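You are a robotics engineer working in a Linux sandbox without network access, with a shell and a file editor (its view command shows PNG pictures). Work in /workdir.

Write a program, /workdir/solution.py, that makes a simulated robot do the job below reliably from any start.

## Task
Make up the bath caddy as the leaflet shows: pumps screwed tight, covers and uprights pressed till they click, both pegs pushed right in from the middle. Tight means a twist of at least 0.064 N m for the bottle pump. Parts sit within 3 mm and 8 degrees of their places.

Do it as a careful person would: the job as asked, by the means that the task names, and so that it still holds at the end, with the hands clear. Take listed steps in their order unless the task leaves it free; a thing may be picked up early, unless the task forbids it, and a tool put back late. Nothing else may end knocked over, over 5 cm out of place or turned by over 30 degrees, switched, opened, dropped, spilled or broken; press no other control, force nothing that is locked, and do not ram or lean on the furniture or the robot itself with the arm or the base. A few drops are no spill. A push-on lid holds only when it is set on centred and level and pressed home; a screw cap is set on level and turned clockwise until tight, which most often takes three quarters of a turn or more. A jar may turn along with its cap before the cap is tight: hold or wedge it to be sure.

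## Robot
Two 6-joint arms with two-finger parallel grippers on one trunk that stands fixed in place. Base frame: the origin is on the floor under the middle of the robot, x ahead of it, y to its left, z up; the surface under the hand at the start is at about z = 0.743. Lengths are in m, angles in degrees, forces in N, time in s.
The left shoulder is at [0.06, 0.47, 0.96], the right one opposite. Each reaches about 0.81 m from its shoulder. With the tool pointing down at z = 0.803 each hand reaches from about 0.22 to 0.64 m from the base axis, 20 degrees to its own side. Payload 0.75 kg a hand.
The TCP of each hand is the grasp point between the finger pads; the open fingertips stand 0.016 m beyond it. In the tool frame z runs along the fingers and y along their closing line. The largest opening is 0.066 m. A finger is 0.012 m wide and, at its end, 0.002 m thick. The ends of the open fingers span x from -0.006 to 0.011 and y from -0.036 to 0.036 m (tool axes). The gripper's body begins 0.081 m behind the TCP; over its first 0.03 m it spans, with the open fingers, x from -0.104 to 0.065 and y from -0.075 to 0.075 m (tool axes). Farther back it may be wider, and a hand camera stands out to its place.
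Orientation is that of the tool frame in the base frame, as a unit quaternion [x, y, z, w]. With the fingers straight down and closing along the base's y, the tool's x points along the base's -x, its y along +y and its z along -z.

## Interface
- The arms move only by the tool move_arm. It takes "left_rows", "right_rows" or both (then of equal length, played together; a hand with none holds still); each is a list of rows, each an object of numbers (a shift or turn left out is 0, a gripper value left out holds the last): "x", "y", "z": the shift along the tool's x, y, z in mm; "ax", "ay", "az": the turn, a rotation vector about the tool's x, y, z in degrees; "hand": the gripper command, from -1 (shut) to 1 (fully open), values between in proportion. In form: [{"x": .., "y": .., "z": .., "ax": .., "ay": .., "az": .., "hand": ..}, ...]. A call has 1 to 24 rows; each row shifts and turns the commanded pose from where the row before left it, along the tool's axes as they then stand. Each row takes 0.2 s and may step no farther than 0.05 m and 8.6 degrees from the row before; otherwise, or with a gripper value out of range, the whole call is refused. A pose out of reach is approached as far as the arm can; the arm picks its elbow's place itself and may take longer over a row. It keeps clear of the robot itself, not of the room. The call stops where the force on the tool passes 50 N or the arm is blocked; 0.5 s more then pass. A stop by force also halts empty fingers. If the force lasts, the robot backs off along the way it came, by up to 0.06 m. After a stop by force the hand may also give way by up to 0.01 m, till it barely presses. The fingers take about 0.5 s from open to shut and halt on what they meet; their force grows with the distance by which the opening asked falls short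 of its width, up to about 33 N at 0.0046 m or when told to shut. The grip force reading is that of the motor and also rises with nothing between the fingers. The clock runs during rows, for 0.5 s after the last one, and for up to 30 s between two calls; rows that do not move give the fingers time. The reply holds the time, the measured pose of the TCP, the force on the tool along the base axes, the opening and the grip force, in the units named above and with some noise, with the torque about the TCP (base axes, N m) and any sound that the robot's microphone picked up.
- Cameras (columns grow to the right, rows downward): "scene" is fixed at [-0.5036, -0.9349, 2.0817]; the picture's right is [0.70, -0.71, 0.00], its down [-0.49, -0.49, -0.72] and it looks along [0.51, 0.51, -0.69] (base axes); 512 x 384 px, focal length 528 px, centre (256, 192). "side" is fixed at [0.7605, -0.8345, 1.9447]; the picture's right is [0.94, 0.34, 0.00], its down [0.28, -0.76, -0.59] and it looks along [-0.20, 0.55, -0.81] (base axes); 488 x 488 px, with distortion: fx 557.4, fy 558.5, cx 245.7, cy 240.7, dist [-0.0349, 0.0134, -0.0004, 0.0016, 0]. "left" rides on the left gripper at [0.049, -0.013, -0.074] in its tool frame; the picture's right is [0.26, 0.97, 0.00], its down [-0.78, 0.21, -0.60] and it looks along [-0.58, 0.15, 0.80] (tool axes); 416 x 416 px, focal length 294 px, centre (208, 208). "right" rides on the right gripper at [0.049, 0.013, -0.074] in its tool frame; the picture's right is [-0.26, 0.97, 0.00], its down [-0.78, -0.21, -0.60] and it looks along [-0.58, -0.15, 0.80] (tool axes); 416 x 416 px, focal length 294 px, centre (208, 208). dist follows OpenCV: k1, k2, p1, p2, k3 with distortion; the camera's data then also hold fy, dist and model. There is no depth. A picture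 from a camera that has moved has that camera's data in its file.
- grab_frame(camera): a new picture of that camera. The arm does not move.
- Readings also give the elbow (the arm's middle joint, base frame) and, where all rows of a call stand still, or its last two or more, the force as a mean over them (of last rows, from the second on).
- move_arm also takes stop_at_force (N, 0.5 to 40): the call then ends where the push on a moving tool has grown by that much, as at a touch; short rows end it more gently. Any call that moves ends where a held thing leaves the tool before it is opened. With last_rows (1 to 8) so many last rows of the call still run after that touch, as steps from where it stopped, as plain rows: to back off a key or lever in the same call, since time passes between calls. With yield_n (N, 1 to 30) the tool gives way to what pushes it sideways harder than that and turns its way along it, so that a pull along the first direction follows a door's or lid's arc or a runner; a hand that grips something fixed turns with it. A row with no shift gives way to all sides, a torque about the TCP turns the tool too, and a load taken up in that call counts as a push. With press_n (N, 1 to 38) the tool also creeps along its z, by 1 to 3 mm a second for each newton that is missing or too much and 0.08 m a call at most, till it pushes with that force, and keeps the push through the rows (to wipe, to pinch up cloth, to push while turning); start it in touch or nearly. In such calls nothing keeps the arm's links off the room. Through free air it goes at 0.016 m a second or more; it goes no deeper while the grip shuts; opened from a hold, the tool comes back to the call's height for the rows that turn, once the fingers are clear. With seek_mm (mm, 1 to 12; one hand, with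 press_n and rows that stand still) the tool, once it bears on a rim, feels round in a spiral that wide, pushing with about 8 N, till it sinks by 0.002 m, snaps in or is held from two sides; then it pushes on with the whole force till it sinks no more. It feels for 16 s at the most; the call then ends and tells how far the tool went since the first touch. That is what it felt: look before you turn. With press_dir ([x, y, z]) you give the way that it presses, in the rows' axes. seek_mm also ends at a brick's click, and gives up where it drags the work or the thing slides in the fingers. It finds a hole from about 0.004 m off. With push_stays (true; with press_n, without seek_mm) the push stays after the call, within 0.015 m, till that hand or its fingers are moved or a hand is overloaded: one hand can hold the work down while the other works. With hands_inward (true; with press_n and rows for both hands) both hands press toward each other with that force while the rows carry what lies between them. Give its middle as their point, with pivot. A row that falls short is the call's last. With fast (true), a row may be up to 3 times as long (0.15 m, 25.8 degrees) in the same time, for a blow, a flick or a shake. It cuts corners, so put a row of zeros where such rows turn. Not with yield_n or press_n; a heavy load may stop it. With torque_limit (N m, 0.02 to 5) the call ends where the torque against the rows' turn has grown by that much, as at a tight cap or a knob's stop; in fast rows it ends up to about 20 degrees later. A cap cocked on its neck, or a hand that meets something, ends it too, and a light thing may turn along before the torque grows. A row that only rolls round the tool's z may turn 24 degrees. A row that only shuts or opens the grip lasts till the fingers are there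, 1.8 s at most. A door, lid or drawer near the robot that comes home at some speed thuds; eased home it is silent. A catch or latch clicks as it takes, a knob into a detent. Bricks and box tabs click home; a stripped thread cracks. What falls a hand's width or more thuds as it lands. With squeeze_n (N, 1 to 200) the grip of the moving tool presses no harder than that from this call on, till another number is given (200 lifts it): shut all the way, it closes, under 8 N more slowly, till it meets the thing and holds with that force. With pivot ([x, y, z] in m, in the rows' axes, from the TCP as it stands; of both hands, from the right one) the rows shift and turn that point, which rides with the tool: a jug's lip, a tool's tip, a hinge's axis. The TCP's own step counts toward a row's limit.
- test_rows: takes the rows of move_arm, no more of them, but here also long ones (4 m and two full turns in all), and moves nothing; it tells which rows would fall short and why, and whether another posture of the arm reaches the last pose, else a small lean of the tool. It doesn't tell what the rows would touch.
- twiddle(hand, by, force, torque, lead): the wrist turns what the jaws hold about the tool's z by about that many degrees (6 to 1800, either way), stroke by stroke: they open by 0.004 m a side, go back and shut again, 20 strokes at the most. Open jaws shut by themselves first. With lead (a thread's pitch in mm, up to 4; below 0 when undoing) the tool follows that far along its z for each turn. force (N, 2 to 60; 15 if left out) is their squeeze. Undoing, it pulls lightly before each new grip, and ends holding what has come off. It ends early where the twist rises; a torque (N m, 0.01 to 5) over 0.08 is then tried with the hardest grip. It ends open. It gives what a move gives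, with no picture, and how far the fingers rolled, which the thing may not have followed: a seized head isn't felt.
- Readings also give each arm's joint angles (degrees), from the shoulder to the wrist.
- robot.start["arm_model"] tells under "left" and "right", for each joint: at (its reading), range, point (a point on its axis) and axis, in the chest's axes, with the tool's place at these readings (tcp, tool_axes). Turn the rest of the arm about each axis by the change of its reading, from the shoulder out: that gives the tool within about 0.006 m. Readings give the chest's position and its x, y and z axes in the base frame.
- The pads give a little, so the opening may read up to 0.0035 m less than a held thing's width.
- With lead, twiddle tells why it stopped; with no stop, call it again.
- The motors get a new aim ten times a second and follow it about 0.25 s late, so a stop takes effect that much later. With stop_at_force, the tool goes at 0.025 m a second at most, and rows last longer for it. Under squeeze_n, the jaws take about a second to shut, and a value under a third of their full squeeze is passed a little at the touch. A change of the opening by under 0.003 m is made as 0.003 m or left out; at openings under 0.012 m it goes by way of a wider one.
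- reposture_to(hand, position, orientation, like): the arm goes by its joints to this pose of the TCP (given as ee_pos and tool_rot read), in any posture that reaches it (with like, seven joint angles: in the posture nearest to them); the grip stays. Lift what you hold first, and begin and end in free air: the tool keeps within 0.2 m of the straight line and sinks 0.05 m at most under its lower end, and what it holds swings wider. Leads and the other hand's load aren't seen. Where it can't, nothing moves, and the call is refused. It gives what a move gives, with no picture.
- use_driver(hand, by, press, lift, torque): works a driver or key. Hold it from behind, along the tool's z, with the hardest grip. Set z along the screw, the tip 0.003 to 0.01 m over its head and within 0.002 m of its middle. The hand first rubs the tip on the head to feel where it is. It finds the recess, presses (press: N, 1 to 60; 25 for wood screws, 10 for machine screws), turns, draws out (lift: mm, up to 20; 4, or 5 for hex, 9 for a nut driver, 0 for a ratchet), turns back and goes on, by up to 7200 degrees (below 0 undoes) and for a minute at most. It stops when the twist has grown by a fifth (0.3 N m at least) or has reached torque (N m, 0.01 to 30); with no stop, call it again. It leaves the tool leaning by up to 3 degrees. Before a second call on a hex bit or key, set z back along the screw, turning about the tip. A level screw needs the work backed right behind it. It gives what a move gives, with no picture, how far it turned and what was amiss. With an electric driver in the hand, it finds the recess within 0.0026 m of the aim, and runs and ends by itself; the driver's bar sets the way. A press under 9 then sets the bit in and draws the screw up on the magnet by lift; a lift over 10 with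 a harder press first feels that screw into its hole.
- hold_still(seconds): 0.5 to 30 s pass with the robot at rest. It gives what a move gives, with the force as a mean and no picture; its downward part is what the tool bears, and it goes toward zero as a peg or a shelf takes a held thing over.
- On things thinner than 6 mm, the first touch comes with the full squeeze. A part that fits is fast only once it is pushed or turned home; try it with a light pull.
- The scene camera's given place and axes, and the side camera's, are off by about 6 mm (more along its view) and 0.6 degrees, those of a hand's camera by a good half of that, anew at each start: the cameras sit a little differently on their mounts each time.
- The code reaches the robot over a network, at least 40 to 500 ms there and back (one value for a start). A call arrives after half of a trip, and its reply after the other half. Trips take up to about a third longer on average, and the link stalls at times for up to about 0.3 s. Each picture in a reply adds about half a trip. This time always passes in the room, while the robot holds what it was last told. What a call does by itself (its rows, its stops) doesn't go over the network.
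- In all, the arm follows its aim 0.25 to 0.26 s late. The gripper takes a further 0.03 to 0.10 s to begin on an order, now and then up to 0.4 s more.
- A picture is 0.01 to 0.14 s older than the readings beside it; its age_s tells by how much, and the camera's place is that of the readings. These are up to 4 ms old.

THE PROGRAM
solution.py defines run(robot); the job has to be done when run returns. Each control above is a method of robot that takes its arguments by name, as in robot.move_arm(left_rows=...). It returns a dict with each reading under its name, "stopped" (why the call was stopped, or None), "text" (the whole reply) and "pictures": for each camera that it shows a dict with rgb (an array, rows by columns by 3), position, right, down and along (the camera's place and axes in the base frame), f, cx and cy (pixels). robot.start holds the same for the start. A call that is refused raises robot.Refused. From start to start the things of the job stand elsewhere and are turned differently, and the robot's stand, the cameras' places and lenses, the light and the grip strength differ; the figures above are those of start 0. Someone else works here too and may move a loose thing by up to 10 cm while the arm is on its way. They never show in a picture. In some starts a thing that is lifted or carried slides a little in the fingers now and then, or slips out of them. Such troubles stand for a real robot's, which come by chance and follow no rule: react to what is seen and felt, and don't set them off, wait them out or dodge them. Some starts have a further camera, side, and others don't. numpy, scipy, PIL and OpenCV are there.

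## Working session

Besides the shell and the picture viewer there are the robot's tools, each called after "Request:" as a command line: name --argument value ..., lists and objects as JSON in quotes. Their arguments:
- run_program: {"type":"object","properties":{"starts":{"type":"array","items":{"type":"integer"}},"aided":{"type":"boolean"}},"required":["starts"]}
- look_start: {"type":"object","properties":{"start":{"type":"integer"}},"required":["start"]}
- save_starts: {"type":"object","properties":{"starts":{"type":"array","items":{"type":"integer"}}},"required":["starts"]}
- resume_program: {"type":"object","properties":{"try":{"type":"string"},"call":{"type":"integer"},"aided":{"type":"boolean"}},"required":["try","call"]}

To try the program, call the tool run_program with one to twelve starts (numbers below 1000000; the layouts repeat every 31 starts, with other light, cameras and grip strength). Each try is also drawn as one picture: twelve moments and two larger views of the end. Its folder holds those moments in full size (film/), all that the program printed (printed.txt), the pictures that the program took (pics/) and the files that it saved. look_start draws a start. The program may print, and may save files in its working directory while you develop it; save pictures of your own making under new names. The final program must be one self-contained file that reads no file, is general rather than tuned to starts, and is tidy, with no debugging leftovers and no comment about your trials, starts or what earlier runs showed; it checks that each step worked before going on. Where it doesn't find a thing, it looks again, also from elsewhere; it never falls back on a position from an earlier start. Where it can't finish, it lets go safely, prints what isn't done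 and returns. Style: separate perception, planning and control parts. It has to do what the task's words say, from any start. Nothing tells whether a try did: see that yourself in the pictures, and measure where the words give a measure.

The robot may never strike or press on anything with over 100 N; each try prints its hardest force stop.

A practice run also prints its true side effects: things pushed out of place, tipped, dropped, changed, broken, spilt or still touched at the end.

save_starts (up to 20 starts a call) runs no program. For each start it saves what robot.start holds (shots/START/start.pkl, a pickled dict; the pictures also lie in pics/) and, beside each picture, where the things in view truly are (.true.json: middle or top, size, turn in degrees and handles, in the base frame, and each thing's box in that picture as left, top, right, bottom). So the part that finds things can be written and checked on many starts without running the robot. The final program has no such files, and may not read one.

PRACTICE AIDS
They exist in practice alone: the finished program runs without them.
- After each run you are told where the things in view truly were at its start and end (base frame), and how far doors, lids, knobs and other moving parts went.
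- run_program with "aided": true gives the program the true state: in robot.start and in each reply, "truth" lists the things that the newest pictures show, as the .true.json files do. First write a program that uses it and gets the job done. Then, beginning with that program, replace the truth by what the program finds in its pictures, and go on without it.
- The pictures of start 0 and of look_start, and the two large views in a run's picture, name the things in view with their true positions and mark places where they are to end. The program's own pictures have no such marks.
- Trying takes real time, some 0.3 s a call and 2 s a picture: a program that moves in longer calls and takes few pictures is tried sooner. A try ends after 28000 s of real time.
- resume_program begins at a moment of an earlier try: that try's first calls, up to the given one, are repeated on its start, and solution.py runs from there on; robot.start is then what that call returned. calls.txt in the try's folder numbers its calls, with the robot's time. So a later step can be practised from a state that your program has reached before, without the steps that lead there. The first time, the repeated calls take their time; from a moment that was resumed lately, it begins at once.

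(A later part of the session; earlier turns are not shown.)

View /workdir/tmp/m_side1.png

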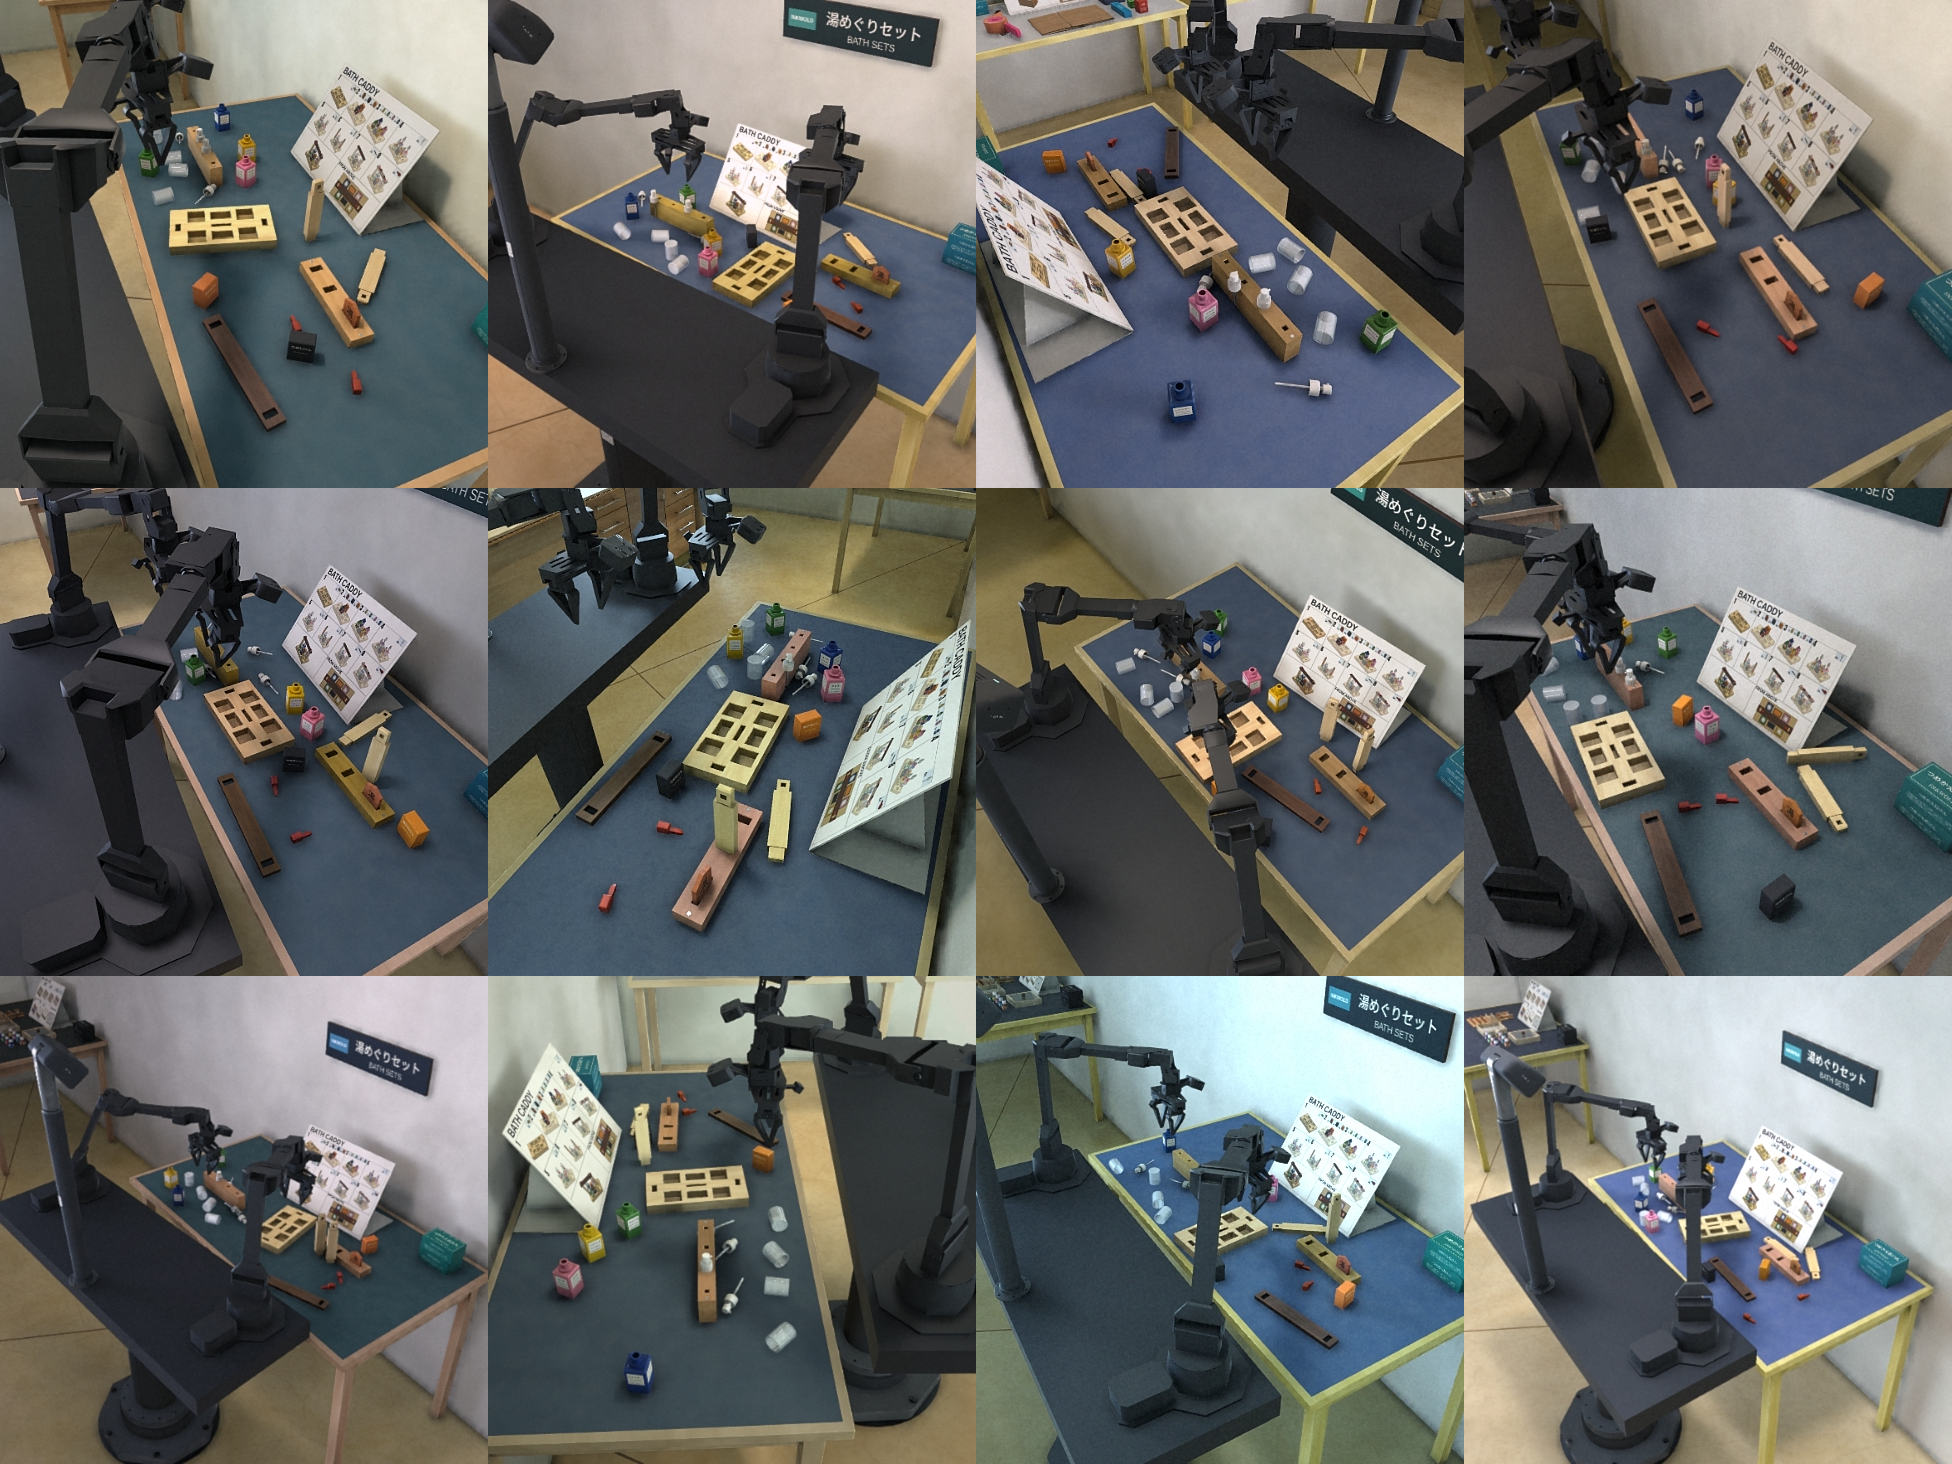

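```bash
cd /workdir; cat shots/0/pics/000_left.true.json; echo; cat shots/0/pics/000_right.true.json; echo; python3 - <<'E'
import pickle,numpy as np
d=pickle.load(open('shots/0/start.pkl','rb'))['pictures']
def ray(p,u,v):
    return p['position'], p['along']+p['right']*(u-p['cx'])/p['f']+p['down']*(v-p['cy'])/p['f']
def tri(*rs):
    A=0;b=0
    for o,r in rs:
        r=r/np.linalg.norm(r);M=np.eye(3)-np.outer(r,r);A=A+M;b=b+M@o
    return np.linalg.solve(A,b)
def onz(p,u,v,z):
    o,r=ray(p,u,v);return o+r*(z-o[2])/r[2]
print(onz(d['side'],299,323,.743),onz(d['side'],340,188,.743))
print(tri(ray(d['side'],423,133),ray(d['scene'],286,67)))
print(tri(ray(d['side'],393,280),ray(d['scene'],390,102)))
import json
for s in range(31):
    D=pickle.load(open(f'shots/{s}/start.pkl','rb'))
    d=D['pictures']
    print(s,{k:(np.round(v['position'],2).tolist(),v['f'],v['rgb'].shape[:2],'dist' in v) for k,v in d.items()})
E
```

```text
{"time_s": 0.0, "things": [{"name": "caddy base", "centre": [0.416, -0.022, 0.758], "size": [0.264, 0.144, 0.029], "yaw": -1.0, "tilt": 0, "foot_top_z": [0.743, 0.772], "box": [0, 0, 115, 203]}, {"name": "blue refill bottle", "centre": [0.529, 0.121, 0.789], "size": [0.043, 0.043, 0.091], "yaw": 22.0, "tilt": 0, "foot_top_z": [0.743, 0.834], "box": [126, 180, 167, 231]}, {"name": "pink refill bottle", "centre": [0.634, 0.449, 0.789], "size": [0.043, 0.043, 0.091], "yaw": 38.0, "tilt": 0, "foot_top_z": [0.743, 0.834], "box": [299, 260, 311, 295]}, {"name": "green refill bottle", "centre": [0.523, 0.343, 0.789], "size": [0.043, 0.043, 0.091], "yaw": -38.0, "tilt": 0, "foot_top_z": [0.743, 0.834], "box": [264, 203, 300, 252]}, {"name": "yellow refill bottle", "centre": [0.566, 0.236, 0.789], "size": [0.043, 0.043, 0.091], "yaw": 127.0, "tilt": 0, "foot_top_z":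 [0.743, 0.834], "box": [198, 208, 233, 261]}, {"name": "orange wrapped soap", "centre": [0.685, -0.436, 0.774], "size": [0.052, 0.029, 0.062], "yaw": 140.0, "tilt": 0, "foot_top_z": [0.743, 0.805]}, {"name": "black wrapped soap", "centre": [0.407, -0.526, 0.774], "size": [0.052, 0.029, 0.062], "yaw": 5.0, "tilt": 0, "foot_top_z": [0.743, 0.805]}, {"name": "wooden bath token", "centre": [0.594, -0.382, 0.783], "size": [0.05, 0.008, 0.072], "yaw": -86.0, "tilt": 0, "foot_top_z": [0.747, 0.819]}, {"name": "caddy handle", "centre": [0.356, -0.286, 0.75], "size": [0.268, 0.039, 0.012], "yaw": -84.0, "tilt": 0, "foot_top_z": [0.743, 0.756]}, {"name": "locking peg", "centre": [0.525, -0.429, 0.752], "size": [0.049, 0.014, 0.018], "yaw": 65.0, "tilt": 0, "foot_top_z": [0.743, 0.761]}, {"name": "locking peg", "centre": [0.5, -0.319, 0.752], "size": [0.049, 0.014, 0.018], "yaw": 123.0, "tilt": 0, "foot_top_z": [0.743, 0.761]}, {"name": "bottle pump", "centre": [0.524, 0.458, 0.757], "size": [0.027, 0.027, 0.101], "yaw": -26.0, "tilt": 91, "foot_top_z": [0.741, 0.773]}, {"name": "clear pump cover", "centre": [0.393, 0.147, 0.77], "size": [0.04, 0.04, 0.053], "yaw": -110.0, "tilt": 0, "foot_top_z": [0.744, 0.796], "box": [161, 99, 194, 141]}, {"name": "bottle pump", "centre": [0.416, 0.298, 0.757], "size": [0.027, 0.027, 0.101], "yaw": -171.0, "tilt": 91, "foot_top_z": [0.741, 0.773], "box": [245, 143, 316, 163]}, {"name": "clear pump cover", "centre": [0.311, 0.194, 0.763], "size": [0.04, 0.04, 0.053], "yaw": 74.0, "tilt": 90, "foot_top_z": [0.743, 0.783], "box": [201, 31, 256, 86]}, {"name": "bottle pump", "centre": [0.454, 0.224, 0.8], "size": [0.027, 0.027, 0.101], "yaw": -86.0, "tilt": 0, "foot_top_z": [0.75, 0.851], "box": [216, 177, 237, 206]}]}
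{"time_s": 0.0, "things": [{"name": "caddy base", "centre": [0.416, -0.022, 0.758], "size": [0.264, 0.144, 0.029], "yaw": -1.0, "tilt": 0, "foot_top_z": [0.743, 0.772], "box": [238, 0, 416, 223]}, {"name": "blue refill bottle", "centre": [0.529, 0.121, 0.789], "size": [0.043, 0.043, 0.091], "yaw": 22.0, "tilt": 0, "foot_top_z": [0.743, 0.834]}, {"name": "pink refill bottle", "centre": [0.634, 0.449, 0.789], "size": [0.043, 0.043, 0.091], "yaw": 38.0, "tilt": 0, "foot_top_z": [0.743, 0.834]}, {"name": "green refill bottle", "centre": [0.523, 0.343, 0.789], "size": [0.043, 0.043, 0.091], "yaw": -38.0, "tilt": 0, "foot_top_z": [0.743, 0.834]}, {"name": "yellow refill bottle", "centre": [0.566, 0.236, 0.789], "size": [0.043, 0.043, 0.091], "yaw": 127.0, "tilt": 0, "foot_top_z": [0.743, 0.834]}, {"name": "orange wrapped soap", "centre": [0.685, -0.436, 0.774], "size": [0.052, 0.029, 0.062], "yaw": 140.0, "tilt": 0, "foot_top_z": [0.743, 0.805], "box": [105, 313, 133, 359]}, {"name": "black wrapped soap", "centre": [0.407, -0.526, 0.774], "size": [0.052, 0.029, 0.062], "yaw": 5.0, "tilt": 0, "foot_top_z": [0.743, 0.805]}, {"name": "wooden bath token", "centre": [0.594, -0.382, 0.783], "size": [0.05, 0.008, 0.072], "yaw": -86.0, "tilt": 0, "foot_top_z": [0.747, 0.819], "box": [101, 288, 136, 324]}, {"name": "caddy handle", "centre": [0.356, -0.286, 0.75], "size": [0.268, 0.039, 0.012], "yaw": -84.0, "tilt": 0, "foot_top_z": [0.743, 0.756], "box": [0, 64, 206, 198]}, {"name": "locking peg", "centre": [0.525, -0.429, 0.752], "size": [0.049, 0.014, 0.018], "yaw": 65.0, "tilt": 0, "foot_top_z": [0.743, 0.761]}, {"name": "locking peg", "centre": [0.5, -0.319, 0.752], "size": [0.049, 0.014, 0.018], "yaw": 123.0, "tilt": 0, "foot_top_z": [0.743, 0.761], "box": [116, 221, 140, 251]}, {"name":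 "bottle pump", "centre": [0.524, 0.458, 0.757], "size": [0.027, 0.027, 0.101], "yaw": -26.0, "tilt": 91, "foot_top_z": [0.741, 0.773]}, {"name": "clear pump cover", "centre": [0.393, 0.147, 0.77], "size": [0.04, 0.04, 0.053], "yaw": -110.0, "tilt": 0, "foot_top_z": [0.744, 0.796]}, {"name": "bottle pump", "centre": [0.416, 0.298, 0.757], "size": [0.027, 0.027, 0.101], "yaw": -171.0, "tilt": 91, "foot_top_z": [0.741, 0.773]}, {"name": "clear pump cover", "centre": [0.311, 0.194, 0.763], "size": [0.04, 0.04, 0.053], "yaw": 74.0, "tilt": 90, "foot_top_z": [0.743, 0.783]}, {"name": "bottle pump", "centre": [0.454, 0.224, 0.8], "size": [0.027, 0.027, 0.101], "yaw": -86.0, "tilt": 0, "foot_top_z": [0.75, 0.851]}]}
[ 0.66632318 -0.19906218  0.743     ] [0.65220268 0.25502015 0.743     ]
[0.8187145  0.21432367 1.0461646 ]
[ 0.82758467 -0.237514    1.09706844]
0 {'scene': ([-0.5, -0.93, 2.08], 527.5, (384, 512), False), 'right': ([0.27, -0.13, 1.08], 294.0, (416, 416), False), 'left': ([0.26, 0.15, 1.15], 294.0, (416, 416), False), 'side': ([0.76, -0.83, 1.94], 557.4, (488, 488), True)}
1 {'scene': ([-0.38, -0.73, 2.25], 527.5, (384, 512), False), 'right': ([0.3, -0.05, 1.04], 294.0, (416, 416), False), 'left': ([0.36, 0.24, 1.11], 294.0, (416, 416), False), 'side': ([0.02, 0.99, 1.78], 628.9, (488, 488), True)}
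2 {'scene': ([0.79, 0.45, 1.72], 384.3, (384, 512), False), 'right': ([0.27, -0.15, 1.13], 294.0, (416, 416), False), 'left': ([0.33, 0.17, 1.08], 294.0, (416, 416), False), 'side': ([0.0, -0.45, 1.73], 392.7, (488, 488), True)}
3 {'scene': ([0.25, -0.75, 1.38], 390.2, (384, 512), False), 'right': ([0.28, -0.11, 1.11], 294.0, (416, 416), False), 'left': ([0.33, 0.18, 1.07], 294.0, (416, 416), False), 'side': ([0.28, 0.88, 1.38], 430.5, (488, 488), True)}
4 {'scene': ([0.61, -0.81, 1.54], 381.2, (384, 512), False), 'right': ([0.23, -0.08, 1.14], 294.0, (416, 416), False), 'left': ([0.32, 0.19, 1.11], 294.0, (416, 416), False), 'side': ([0.25, 0.68, 1.67], 526.0, (488, 488), True)}
5 {'scene': ([0.2, -0.84, 1.5], 400.7, (384, 512), False), 'right': ([0.27, -0.14, 1.12], 294.0, (416, 416), False), 'left': ([0.22, 0.1, 1.14], 294.0, (416, 416), False), 'side': ([-0.14, 1.09, 2.2], 628.9, (488, 488), True)}
6 {'scene': ([0.28, -0.84, 1.43], 397.6, (384, 512), False), 'right': ([0.28, -0.13, 1.11], 294.0, (416, 416), False), 'left': ([0.28, 0.12, 1.07], 294.0, (416, 416), False), 'side': ([0.22, 0.47, 1.71], 504.5, (488, 488), True)}
7 {'scene': ([0.18, -0.72, 1.56], 344.7, (384, 512), False), 'right': ([0.23, -0.08, 1.15], 294.0, (416, 416), False), 'left': ([0.29, 0.23, 1.1], 294.0, (416, 416), False), 'side': ([0.78, -0.68, 1.56], 468.9, (488, 488), True)}
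8 {'scene': ([-0.22, 1.06, 2.15], 527.5, (384, 512), False), 'right': ([0.24, -0.04, 1.13], 294.0, (416, 416), False), 'left': ([0.37, 0.21, 1.05], 294.0, (416, 416), False), 'side': ([0.8, -0.42, 1.68], 400.3, (488, 488), True)}
9 {'scene': ([0.16, 0.79, 1.56], 486.2, (384, 512), False), 'right': ([0.29, -0.1, 1.05], 294.0, (416, 416), False), 'left': ([0.23, 0.08, 1.16], 294.0, (416, 416), False), 'side': ([-0.07, 1.46, 1.86], 628.9, (488, 488), True)}
10 {'scene': ([0.69, 0.77, 1.53], 439.1, (384, 512), False), 'right': ([0.29, -0.07, 1.11], 294.0, (416, 416), False), 'left': ([0.31, 0.2, 1.07], 294.0, (416, 416), False), 'side': ([0.09, 0.83, 1.47], 471.2, (488, 488), True)}
11 {'scene': ([0.1, 1.0, 1.82], 527.5, (384, 512), False), 'right': ([0.35, -0.12, 1.04], 294.0, (416, 416), False), 'left': ([0.34, 0.13, 1.04], 294.0, (416, 416), False), 'side': ([0.88, 0.92, 1.82], 578.2, (488, 488), True)}
12 {'scene': ([0.41, 0.86, 1.45], 444.9, (384, 512), False), 'right': ([0.23, -0.06, 1.14], 294.0, (416, 416), False), 'left': ([0.3, 0.22, 1.16], 294.0, (416, 416), False), 'side': ([0.13, -0.74, 1.45], 452.3, (488, 488), True)}
13 {'scene': ([0.12, 1.1, 1.59], 527.5, (384, 512), False), 'right': ([0.36, -0.32, 1.14], 294.0, (416, 416), False), 'left': ([0.3, 0.07, 1.11], 294.0, (416, 416), False), 'side': ([-0.78, -0.92, 1.79], 628.9, (488, 488), True)}
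14 {'scene': ([-0.18, -1.08, 2.11], 527.5, (384, 512), False), 'right': ([0.3, -0.07, 1.07], 294.0, (416, 416), False), 'left': ([0.32, 0.19, 1.11], 294.0, (416, 416), False), 'side': ([0.79, 0.79, 1.49], 445.6, (488, 488), True)}
15 {'scene': ([0.63, 0.63, 1.56], 408.2, (384, 512), False), 'right': ([0.3, -0.22, 1.11], 294.0, (416, 416), False), 'left': ([0.23, 0.06, 1.14], 294.0, (416, 416), False), 'side': ([0.22, -0.84, 1.53], 472.8, (488, 488), True)}
16 {'scene': ([0.72, -0.75, 1.56], 351.2, (384, 512), False), 'right': ([0.27, -0.15, 1.17], 294.0, (416, 416), False), 'left': ([0.23, 0.08, 1.16], 294.0, (416, 416), False), 'side': ([0.11, -0.79, 1.56], 419.3, (488, 488), True)}
17 {'scene': ([0.22, -0.71, 1.45], 415.2, (384, 512), False), 'right': ([0.23, -0.06, 1.13], 294.0, (416, 416), False), 'left': ([0.34, 0.21, 1.09], 294.0, (416, 416), False), 'side': ([0.82, -0.65, 1.45], 452.7, (488, 488), True)}
18 {'scene': ([0.13, -0.97, 1.61], 527.5, (384, 512), False), 'right': ([0.24, -0.01, 1.12], 294.0, (416, 416), False), 'left': ([0.31, 0.21, 1.12], 294.0, (416, 416), False), 'side': ([-0.21, -0.71, 2.29], 628.9, (488, 488), True)}
19 {'scene': ([-1.0, 1.23, 2.21], 527.5, (384, 512), False), 'right': ([0.26, -0.16, 1.16], 294.0, (416, 416), False), 'left': ([0.34, 0.13, 1.03], 294.0, (416, 416), False), 'side': ([0.07, -0.86, 1.51], 467.4, (488, 488), True)}
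20 {'scene': ([0.15, 0.53, 1.66], 372.7, (384, 512), False), 'right': ([0.39, -0.27, 1.07], 294.0, (416, 416), False), 'left': ([0.3, 0.06, 1.06], 294.0, (416, 416), False), 'side': ([-0.85, -1.45, 2.09], 628.9, (488, 488), True)}
21 {'scene': ([-0.6, 1.08, 1.94], 527.5, (384, 512), False), 'right': ([0.3, -0.07, 1.1], 294.0, (416, 416), False), 'left': ([0.31, 0.21, 1.1], 294.0, (416, 416), False), 'side': ([0.41, 1.24, 1.66], 611.8, (488, 488), True)}
22 {'scene': ([0.48, 0.83, 1.57], 392.8, (384, 512), False), 'right': ([0.34, -0.13, 1.04], 294.0, (416, 416), False), 'left': ([0.3, 0.22, 1.11], 294.0, (416, 416), False), 'side': ([-0.35, -1.26, 1.86], 628.9, (488, 488), True)}
23 {'scene': ([0.6, -0.82, 1.39], 397.6, (384, 512), False), 'right': ([0.3, -0.04, 1.07], 294.0, (416, 416), False), 'left': ([0.3, 0.22, 1.07], 294.0, (416, 416), False), 'side': ([-0.65, -1.54, 2.11], 628.9, (488, 488), True)}
24 {'scene': ([0.26, 0.87, 1.44], 405.5, (384, 512), False), 'right': ([0.3, -0.06, 1.08], 294.0, (416, 416), False), 'left': ([0.27, 0.15, 1.15], 294.0, (416, 416), False), 'side': ([0.7, -0.94, 1.8], 615.5, (488, 488), True)}
25 {'scene': ([0.01, -0.63, 1.96], 527.5, (384, 512), False), 'right': ([0.3, -0.03, 1.07], 294.0, (416, 416), False), 'left': ([0.28, 0.24, 1.17], 294.0, (416, 416), False), 'side': ([0.79, -0.38, 1.68], 410.1, (488, 488), True)}
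26 {'scene': ([-0.0, 0.79, 2.0], 527.5, (384, 512), False), 'right': ([0.22, -0.09, 1.14], 294.0, (416, 416), False), 'left': ([0.28, 0.13, 1.1], 294.0, (416, 416), False), 'side': ([0.64, 0.79, 1.59], 476.1, (488, 488), True)}
27 {'scene': ([0.08, 0.53, 1.76], 450.9, (384, 512), False), 'right': ([0.22, -0.09, 1.15], 294.0, (416, 416), False), 'left': ([0.28, 0.11, 1.1], 294.0, (416, 416), False), 'side': ([-0.61, 1.49, 2.33], 628.9, (488, 488), True)}
28 {'scene': ([0.21, 0.87, 1.47], 417.8, (384, 512), False), 'right': ([0.29, -0.09, 1.1], 294.0, (416, 416), False), 'left': ([0.27, 0.15, 1.11], 294.0, (416, 416), False), 'side': ([0.83, 0.81, 1.47], 457.8, (488, 488), True)}
29 {'scene': ([0.8, 0.5, 1.66], 431.3, (384, 512), False), 'right': ([0.33, -0.17, 1.08], 294.0, (416, 416), False), 'left': ([0.29, 0.1, 1.06], 294.0, (416, 416), False), 'side': ([0.27, -0.84, 1.57], 446.9, (488, 488), True)}
30 {'scene': ([0.06, -0.39, 1.71], 453.4, (384, 512), False), 'right': ([0.29, -0.08, 1.08], 294.0, (416, 416), False), 'left': ([0.31, 0.21, 1.14], 294.0, (416, 416), False), 'side': ([0.84, 0.43, 1.71], 425.1, (488, 488), True)}
```

```bash
cd /workdir; cat > solution.py <<'E'
import numpy as np, time, pickle
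from scipy.spatial.transform import Rotation as Rot
DOWN=np.diag([-1.,1,-1])
def run(robot):
    print([a for a in dir(robot) if not a.startswith('_')])
    print(robot.start.keys())
    print(robot.start.get('truth'))
    t=time.time()
    r=robot.reposture_to(hand='right',position=[.3,-.45,1.05],orientation=[0,1,0,0]); print(r['text'],time.time()-t)
    n=np.array([.9,0,-.44])
    for y,s,d in [(0,0,.33),(.12,.08,.2),(0,.08,.2),(-.12,.08,.2),(.12,0,.2),(0,0,.2),(-.12,0,.2),(.12,-.08,.22),(-.1,-.08,.22)]:
        c=np.array([.74,y,.9])+s*np.array([.44,0,.9])-n*d
        R=Rot.from_euler('z',-10,degrees=True).as_matrix()@Rot.from_euler('y',-36,degrees=True).as_matrix()@DOWN
        p=c-R@np.array([.049,-.013,-.074])
        try:
            t=time.time()
            r=robot.reposture_to(hand='left',position=p.tolist(),orientation=Rot.from_matrix(R).as_quat().tolist())
            print(p,Rot.from_matrix(R).as_quat(),r['text'],time.time()-t)
            t=time.time()
            r=robot.grab_frame(camera='left'); print(r['text'],time.time()-t)
        except robot.Refused as e: print('refused',e)
    t=time.time()
    r=robot.move_arm(left_rows=[{'z':-20}]*3); print(r['text'],r.keys(),r['pictures'].keys(),time.time()-t)
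    t=time.time()
    r=robot.move_arm(left_rows=[{'z':0}]*3); print(r['text'],time.time()-t)
    r=robot.move_arm(left_rows=[{'z':0}]*3); print(r['text'],time.time()-t)
    r=robot.move_arm(left_rows=[{'z':0}]*3); print(r['text'],time.time()-t)
    r=robot.test_rows(left_rows=[{'z':500}]); print(r)
E
```

```text
(no output)
```

Request:
run_program --starts '[0]' --aided true

```text
start 0: the program ran to its end; ended at 12 s after 17 calls; force stops 0; side effects: none; picture: runs/004_start0/film.png
truly, at the start (base frame, m): caddy base middle [0.416, -0.022, 0.758], turned -1.0 degrees; blue refill bottle middle [0.529, 0.121, 0.789], turned 22.0 degrees; pink refill bottle middle [0.634, 0.449, 0.789], turned 38.0 degrees; green refill bottle middle [0.523, 0.343, 0.789], turned -38.0 degrees; yellow refill bottle middle [0.566, 0.236, 0.789], turned 127.0 degrees; orange wrapped soap middle [0.685, -0.436, 0.774], turned 140.0 degrees; black wrapped soap middle [0.407, -0.526, 0.774], turned 5.0 degrees; wooden bath token middle [0.594, -0.382, 0.783], turned -86.0 degrees; caddy handle middle [0.356, -0.286, 0.75], turned -84.0 degrees; locking peg middle [0.525, -0.429, 0.752], turned 65.0 degrees; locking peg middle [0.5, -0.319, 0.752], turned 123.0 degrees; bottle pump middle [0.524, 0.458, 0.757], turned -26.0 degrees; clear pump cover middle [0.393, 0.147, 0.77], turned -110.0 degrees; bottle pump middle [0.416, 0.298, 0.757], turned -171.0 degrees; clear pump cover middle [0.311, 0.194, 0.763], turned 74.0 degrees; bottle pump middle [0.454, 0.224, 0.8], turned -86.0 degrees
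truly, at the end (base frame, m): caddy base middle [0.416, -0.022, 0.758], turned -1.0 degrees; blue refill bottle middle [0.529, 0.121, 0.789], turned 22.0 degrees; pink refill bottle middle [0.634, 0.449, 0.789], turned 38.0 degrees; green refill bottle middle [0.523, 0.343, 0.789], turned -38.0 degrees; yellow refill bottle middle [0.566, 0.236, 0.789], turned 127.0 degrees; orange wrapped soap middle [0.685, -0.436, 0.774], turned 140.0 degrees; black wrapped soap middle [0.407, -0.526, 0.774], turned 5.0 degrees; wooden bath token middle [0.594, -0.382, 0.783], turned -86.0 degrees; caddy handle middle [0.356, -0.286, 0.75], turned -84.0 degrees; locking peg middle [0.525, -0.429, 0.752], turned 65.0 degrees; locking peg middle [0.5, -0.319, 0.752], turned 123.0 degrees; bottle pump middle [0.524, 0.458, 0.757], turned -26.0 degrees; clear pump cover middle [0.393, 0.147, 0.77], turned -110.0 degrees; bottle pump middle [0.416, 0.298, 0.757], turned -171.0 degrees; clear pump cover middle [0.311, 0.194, 0.763], turned 74.0 degrees; bottle pump middle [0.454, 0.224, 0.8], turned -86.0 degrees
end (1 is at the shoulder); short by 0.312 m and 0.0 degrees; no clear posture reaches the last pose from here)', 'truth': [{'name': 'caddy base', 'centre': [0.416, -0.022, 0.758], 'size': [0.264, 0.144, 0.029], 'yaw': -1.0, 'tilt': 0, 'foot_top_z': [0.743, 0.772]}, {'name': 'blue refill bottle', 'centre': [0.529, 0.121, 0.789], 'size': [0.043, 0.043, 0.091], 'yaw': 22.0, 'tilt': 0, 'foot_top_z': [0.743, 0.834]}, {'name': 'pink refill bottle', 'centre': [0.634, 0.449, 0.789], 'size': [0.043, 0.043, 0.091], 'yaw': 38.0, 'tilt': 0, 'foot_top_z': [0.743, 0.834]}, {'name': 'green refill bottle', 'centre': [0.523, 0.343, 0.789], 'size': [0.043, 0.043, 0.091], 'yaw': -38.0, 'tilt':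 0, 'foot_top_z': [0.743, 0.834]}, {'name': 'yellow refill bottle', 'centre': [0.566, 0.236, 0.789], 'size': [0.043, 0.043, 0.091], 'yaw': 127.0, 'tilt': 0, 'foot_top_z': [0.743, 0.834]}, {'name': 'orange wrapped soap', 'centre': [0.685, -0.436, 0.774], 'size': [0.052, 0.029, 0.062], 'yaw': 140.0, 'tilt': 0, 'foot_top_z': [0.743, 0.805]}, {'name': 'black wrapped soap', 'centre': [0.407, -0.526, 0.774], 'size': [0.052, 0.029, 0.062], 'yaw': 5.0, 'tilt': 0, 'foot_top_z': [0.743, 0.805]}, {'name': 'wooden bath token', 'centre': [0.594, -0.382, 0.783], 'size': [0.05, 0.008, 0.072], 'yaw': -86.0, 'tilt': 0, 'foot_top_z': [0.747, 0.819]}, {'name': 'caddy handle', 'centre': [0.356, -0.286, 0.75], 'size': [0.268, 0.039, 0.012], 'yaw': -84.0, 'tilt': 0, 'foot_top_z': [0.743, 0.756]}, {'name': 'locking peg', 'centre': [0.525, -0.429, 0.752], 'size': [0.049, 0.014, 0.018], 'yaw': 65.0, 'tilt': 0, 'foot_top_z': [0.743, 0.761]}, {'name': 'locking peg', 'centre': [0.5, -0.319, 0.752], 'size': [0.049, 0.014, 0.018], 'yaw': 123.0, 'tilt': 0, 'foot_top_z': [0.743, 0.761]}, {'name': 'bottle pump', 'centre': [0.524, 0.458, 0.757], 'size': [0.027, 0.027, 0.101], 'yaw': -26.0, 'tilt': 91, 'foot_top_z': [0.741, 0.773]}, {'name': 'clear pump cover', 'centre': [0.393, 0.147, 0.77], 'size': [0.04, 0.04, 0.053], 'yaw': -110.0, 'tilt': 0, 'foot_top_z': [0.744, 0.796]}, {'name': 'bottle pump', 'centre': [0.416, 0.298, 0.757], 'size': [0.027, 0.027, 0.101], 'yaw': -171.0, 'tilt': 91, 'foot_top_z': [0.741, 0.773]}, {'name': 'clear pump cover', 'centre': [0.311, 0.194, 0.763], 'size': [0.04, 0.04, 0.053], 'yaw': 74.0, 'tilt': 90, 'foot_top_z': [0.743, 0.783]}, {'name': 'bottle pump', 'centre': [0.454, 0.224, 0.8], 'size': [0.027, 0.027, 0.101], 'yaw': -86.0, 'tilt': 0, 'foot_top_z': [0.75, 0.851]}], 'pictures':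 {}}
```

```bash
cd /workdir; ls -R runs/004_start0; cut -c1-600 runs/004_start0/printed.txt | head -120; cat runs/004_start0/calls.txt | cut -c1-200
```

```text
runs/004_start0:
calls.txt
film
film.png
pics
printed.txt
solution.py

runs/004_start0/film:
00_0s.png
01_0s.png
02_6s.png
03_6s.png
04_6s.png
05_6s.png
06_12s.png
07_12s.png
08_12s.png
09_12s.png
10_12s.png
11_12s.png

runs/004_start0/pics:
000_left.json
000_left.png
000_right.json
000_right.png
000_scene.json
000_scene.png
000_side.json
000_side.png
007_left.json
007_left.png
012_left.json
012_left.png
['Refused', 'start']
dict_keys(['stopped', 'text', 'time', 'left_ee_pos', 'left_tool_rot', 'left_force', 'left_wrist_torque', 'left_opening', 'left_grip_force', 'left_joint angles', 'left_elbow', 'right_ee_pos', 'right_tool_rot', 'right_force', 'right_wrist_torque', 'right_opening', 'right_grip_force', 'right_joint angles', 'right_elbow', 'chest position', 'chest axes', 'truth', 'pictures', 'arm_model'])
[{'name': 'caddy base', 'centre': [0.416, -0.022, 0.758], 'size': [0.264, 0.144, 0.029], 'yaw': -1.0, 'tilt': 0, 'foot_top_z': [0.743, 0.772]}, {'name': 'blue refill bottle', 'centre': [0.529, 0.121, 0.789], 'size': [0.043, 0.043, 0.091], 'yaw': 22.0, 'tilt': 0, 'foot_top_z': [0.743, 0.834]}, {'name': 'pink refill bottle', 'centre': [0.634, 0.449, 0.789], 'size': [0.043, 0.043, 0.091], 'yaw': 38.0, 'tilt': 0, 'foot_top_z': [0.743, 0.834]}, {'name': 'green refill bottle', 'centre': [0.523, 0.343, 0.789], 'size': [0.043, 0.043, 0.091], 'yaw': -38.0, 'tilt': 0, 'foot_top_z': [0.743, 0.834]}, {'na
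time: 1.7
left_ee_pos: [0.3116, 0.1684, 1.0795]
left_tool_rot: [0.001, 1.0, 0.01, -0.009]
left_force: [-3.0, 3.7, -3.2]
left_wrist_torque: [-0.13, -0.03, 0.02]
left_opening: 0.0661
left_grip_force: 0.0
left_joint angles: [50.1, 7.8, 0.0, 76.5, 0.1, 97.2, 50.0]
left_elbow: [0.1238, 0.3939, 1.2488]
right_ee_pos: [0.3016, -0.4486, 1.0468]
right_tool_rot: [0.0, 1.0, -0.002, -0.006]
right_force: [5.6, 2.8, 3.7]
right_wrist_torque: [-0.01, -0.11, -0.12]
right_opening: 0.0661
right_grip_force: 0.0
right_joint angles: [5.2, -21.5, 0.0, 114.2, -0.2, 88.1, 5.2]
right_elbow: [0.0059, -0.475, 1.261]
chest position: [-0.0001, -0.0001, 0.9599]
chest axes: [[1.0, -0.0001, 0.0], [0.0001, 1.0, 0.0], [0.0, 0.0, 1.0]] 1.0227952003479004
refused it found no way there; nothing moved
refused it found no way there; nothing moved
refused it found no way there; nothing moved
refused it found no way there; nothing moved
[0.64413232 0.11836575 0.95693422] [ 0.08289004  0.94743746 -0.02693261  0.30784109] time: 4.2
left_ee_pos: [0.6404, 0.1203, 0.9411]
left_tool_rot: [0.082, 0.953, -0.02, 0.29]
left_force: [-15.5, 11.1, -1.7]
left_wrist_torque: [-0.03, 0.2, 0.09]
left_opening: 0.0661
left_grip_force: 0.1
left_joint angles: [35.3, 53.7, 0.0, 33.0, -16.1, 63.4, 28.9]
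left_elbow: [0.286, 0.31, 1.0901]
right_ee_pos: [0.3007, -0.4487, 1.0463]
right_tool_rot: [-0.001, 1.0, -0.002, -0.007]
right_force: [5.6, 1.8, 3.0]
right_wrist_torque: [0.0, -0.05, -0.11]
right_opening: 0.0661
right_grip_force: 0.1
right_joint angles: [5.2, -21.6, 0.0, 114.4, -0.2, 88.1, 5.0]
right_elbow: [0.0051, -0.4748, 1.261]
chest position: [-0.0001, -0.0001, 0.9599]
chest axes: [[1.0, 0.0, 0.0], [0.0, 1.0, 0.0], [0.0, 0.0, 1.0]] 0.9630682468414307
taken 0.6251039505004883
refused it found no way there; nothing moved
refused it found no way there; nothing moved
[0.59093232 0.11836575 0.89373422] [ 0.08289004  0.94743746 -0.02693261  0.30784109] time: 6.3
left_ee_pos: [0.5888, 0.1232, 0.8672]
left_tool_rot: [0.083, 0.953, -0.015, 0.29]
left_force: [11.8, -8.6, -3.8]
left_wrist_torque: [0.01, 0.02, -0.05]
left_opening: 0.0661
left_grip_force: 0.1
left_joint angles: [38.4, 44.2, 0.0, 65.3, -24.2, 43.3, 42.1]
left_elbow: [0.2571, 0.3141, 1.1339]
right_ee_pos: [0.3007, -0.4487, 1.0463]
right_tool_rot: [-0.001, 1.0, -0.002, -0.007]
right_force: [5.6, 2.6, 3.2]
right_wrist_torque: [0.01, -0.04, -0.09]
right_opening: 0.0661
right_grip_force: 0.1
right_joint angles: [5.2, -21.6, 0.0, 114.4, -0.2, 88.1, 5.0]
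right_elbow: [0.0051, -0.4748, 1.261]
chest position: [-0.0001, -0.0001, 0.9599]
chest axes: [[1.0, 0.0, 0.0], [0.0, 1.0, 0.0], [0.0, 0.0, 1.0]] 0.8096175193786621
taken 0.571239709854126
refused it found no way there; nothing moved
time: 8.1
left_ee_pos: [0.5554, 0.1269, 0.9198]
left_tool_rot: [0.085, 0.953, -0.015, 0.291]
left_force: [10.8, -7.8, -2.3]
left_wrist_torque: [-0.07, -0.08, -0.13]
left_opening: 0.0661
left_grip_force: 0.1
left_joint angles: [40.3, 34.4, 0.0, 72.7, -24.5, 45.9, 43.1]
left_elbow: [0.2269, 0.328, 1.1741]
right_ee_pos: [0.3007, -0.4487, 1.0463]
right_tool_rot: [-0.001, 1.0, -0.002, -0.007]
right_force: [5.8, 2.2, 2.8]
right_wrist_torque: [-0.03, -0.03, -0.12]
right_opening: 0.0661
right_grip_force: 0.1
right_joint angles: [5.2, -21.6, 0.0, 114.4, -0.2, 88.1, 5.0]
right_elbow: [0.0051, -0.4748, 1.261]
left joints allow a turn about the tool's z of: [210.0, -130.0]
chest position: [-0.0001, -0.0001, 0.9599]
chest axes: [[1.0, 0.0, 0.0], [0.0, 1.0, 0.0], [0.0, 0.0, 1.0]] dict_keys(['stopped', 'text', 'time', 'left_ee_pos', 'left_tool_rot', 'left_force', 'left_wrist_torque', 'left_opening', 'left_grip_force', 'left_joint angles', 'left_elbow', 'right_ee_pos', 'right_tool_rot', 'right_force', 'right_wrist_torque', 'right_opening', 'right_grip_force', 'right_joint angles', 'right_elbow', "left joints allow a turn about the tool's z of", 'chest position', 'chest axes', 'truth', 'pictures']) dict_keys([]) 0.5930280685424805
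time: 9.4
left_ee_pos: [0.5552, 0.1275, 0.919]
left_tool_rot: [0.085, 0.953, -0.014, 0.291]
left_force: [11.6, -8.4, -2.1]
left_mean force: [11.01, -8.33, -2.11]
left_wrist_torque: [-0.08, -0.03, -0.15]
left_opening: 0.0661
left_grip_force: 0.1
left_joint angles: [40.4, 34.4, 0.0, 72.8, -24.5, 46.0, 43.1]
left_elbow: [0.2269, 0.328, 1.1741]
right_ee_pos: [0.3007, -0.4487, 1.0463]
right_tool_rot: [-0.001, 1.0, -0.002, -0.007]
right_force: [6.2, 2.2, 2.5]
right_mean force: [5.79, 2.31, 2.81]
right_wrist_torque: [-0.02, -0.02, -0.1]
right_opening: 0.0661
right_grip_force: 0.1
right_joint angles: [5.2, -21.6, 0.0, 114.4, -0.2, 88.1, 5.0]
right_elbow: [0.0051, -0.4748, 1.261]
left joints allow a turn about the tool's z of: [210.0, -130.0]
chest position: [-0.0001, -0.0001, 0.9599]
chest axes: [[1.0, 0.0, 0.0], [0.0, 1.0, 0.0], [0.0, 0.0, 1.0]] 0.5976097583770752
time: 10.7
left_ee_pos: [0.5552, 0.1275, 0.919]
left_tool_rot: [0.085, 0.953, -0.014, 0.291]
left_force: [10.8, -8.1, -2.4]
left_mean force: [11.08, -8.26, -1.69]
left_wrist_torque: [-0.11, -0.07, -0.1]
left_opening: 0.0661
left_grip_force: 0.0
left_joint angles: [40.4, 34.4, 0.0, 72.8, -24.5, 46.0, 43.1]
1 1.7 s reposture_to
2 4.2 s reposture_to
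3 4.4 s grab_frame
4 6.3 s reposture_to
5 6.5 s grab_frame
6 8.1 s move_arm
7 9.4 s move_arm
8 10.7 s move_arm
9 11.9 s move_arm
10 12.1 s test_rows
```

View /workdir/runs/004_start0/film.png

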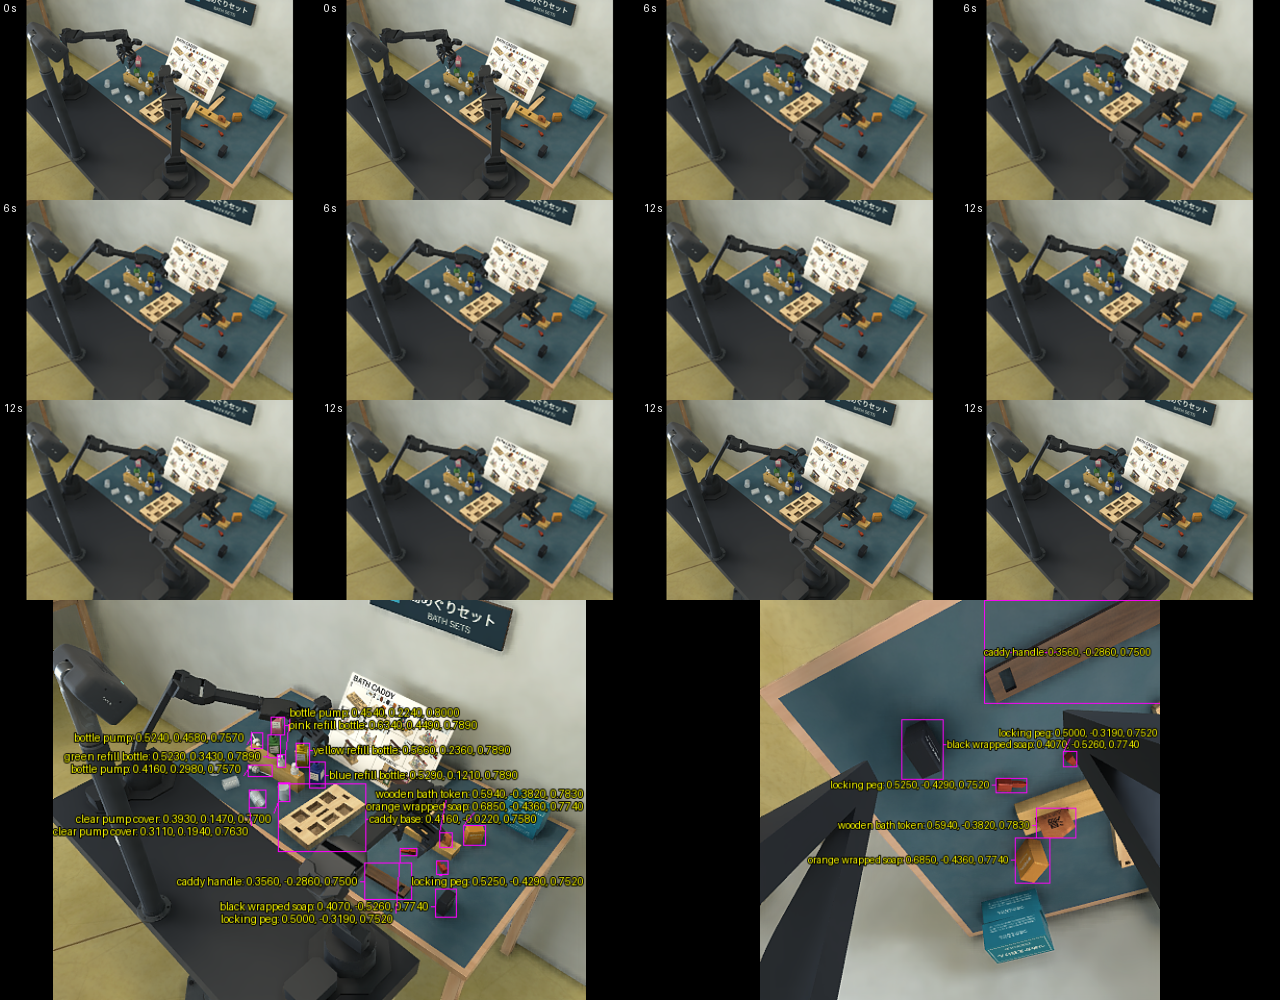

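```bash
cd /workdir; cat > tools/mont.py <<'E'
import sys
from PIL import Image, ImageDraw
import argparse,os
ap=argparse.ArgumentParser(); ap.add_argument('f',nargs='+'); ap.add_argument('-s',type=float,default=1); ap.add_argument('-c',type=int,default=4); ap.add_argument('-r',type=int,default=0); ap.add_argument('-o',default='/workdir/tmp/m.png'); ap.add_argument('--crop',default=None)
a=ap.parse_args()
ims=[]
for f in a.f:
    im=Image.open(f).convert('RGB')
    if a.crop: im=im.crop(tuple(map(int,a.crop.split(','))))
    if a.r: im=im.rotate(a.r)
    im=im.resize((int(im.size[0]*a.s),int(im.size[1]*a.s)),Image.LANCZOS)
    ImageDraw.Draw(im).text((2,2),os.path.basename(f),fill=(255,255,0))
    ims.append(im)
w=max(i.size[0] for i in ims);h=max(i.size[1] for i in ims)
c=min(a.c,len(ims))
M=Image.new('RGB',(w*c,h*((len(ims)+c-1)//c)))
for i,im in enumerate(ims): M.paste(im,(i%c*w,i//c*h))
M.save(a.o)
E
python3 tools/mont.py -s 2.2 -r 180 runs/004_start0/pics/007_left.png runs/004_start0/pics/012_left.png; tail -c 9000 runs/004_start0/printed.txt | cut -c1-900 | tail -3
```

```text
chest position: [-0.0001, -0.0001, 0.9599]
chest axes: [[1.0, 0.0, 0.0], [0.0, 1.0, 0.0], [0.0, 0.0, 1.0]] 1.7946758270263672
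{'stopped': None, 'text': 'left hand would fall short: row 1 (row 1: joint 2 at its end (1 is at the shoulder); short by 0.312 m and 0.0 degrees; no clear posture reaches the last pose from here)', 'left hand would fall short': 'row 1 (row 1: joint 2 at its end (1 is at the shoulder); short by 0.312 m and 0.0 degrees; no clear posture reaches the last pose from here)', 'truth': [{'name': 'caddy base', 'centre': [0.416, -0.022, 0.758], 'size': [0.264, 0.144, 0.029], 'yaw': -1.0, 'tilt': 0, 'foot_top_z': [0.743, 0.772]}, {'name': 'blue refill bottle', 'centre': [0.529, 0.121, 0.789], 'size': [0.043, 0.043, 0.091], 'yaw': 22.0, 'tilt': 0, 'foot_top_z': [0.743, 0.834]}, {'name': 'pink refill bottle', 'centre': [0.634, 0.449, 0.789], 'size': [0.043, 0.043, 0.091], 'yaw': 38.0, 'tilt': 0, 'foot_top_z': [0.743, 0.834]}, {'name': 'green refill bottle', 'centre': [0.523, 0.343, 0.789], 'size': [0
```

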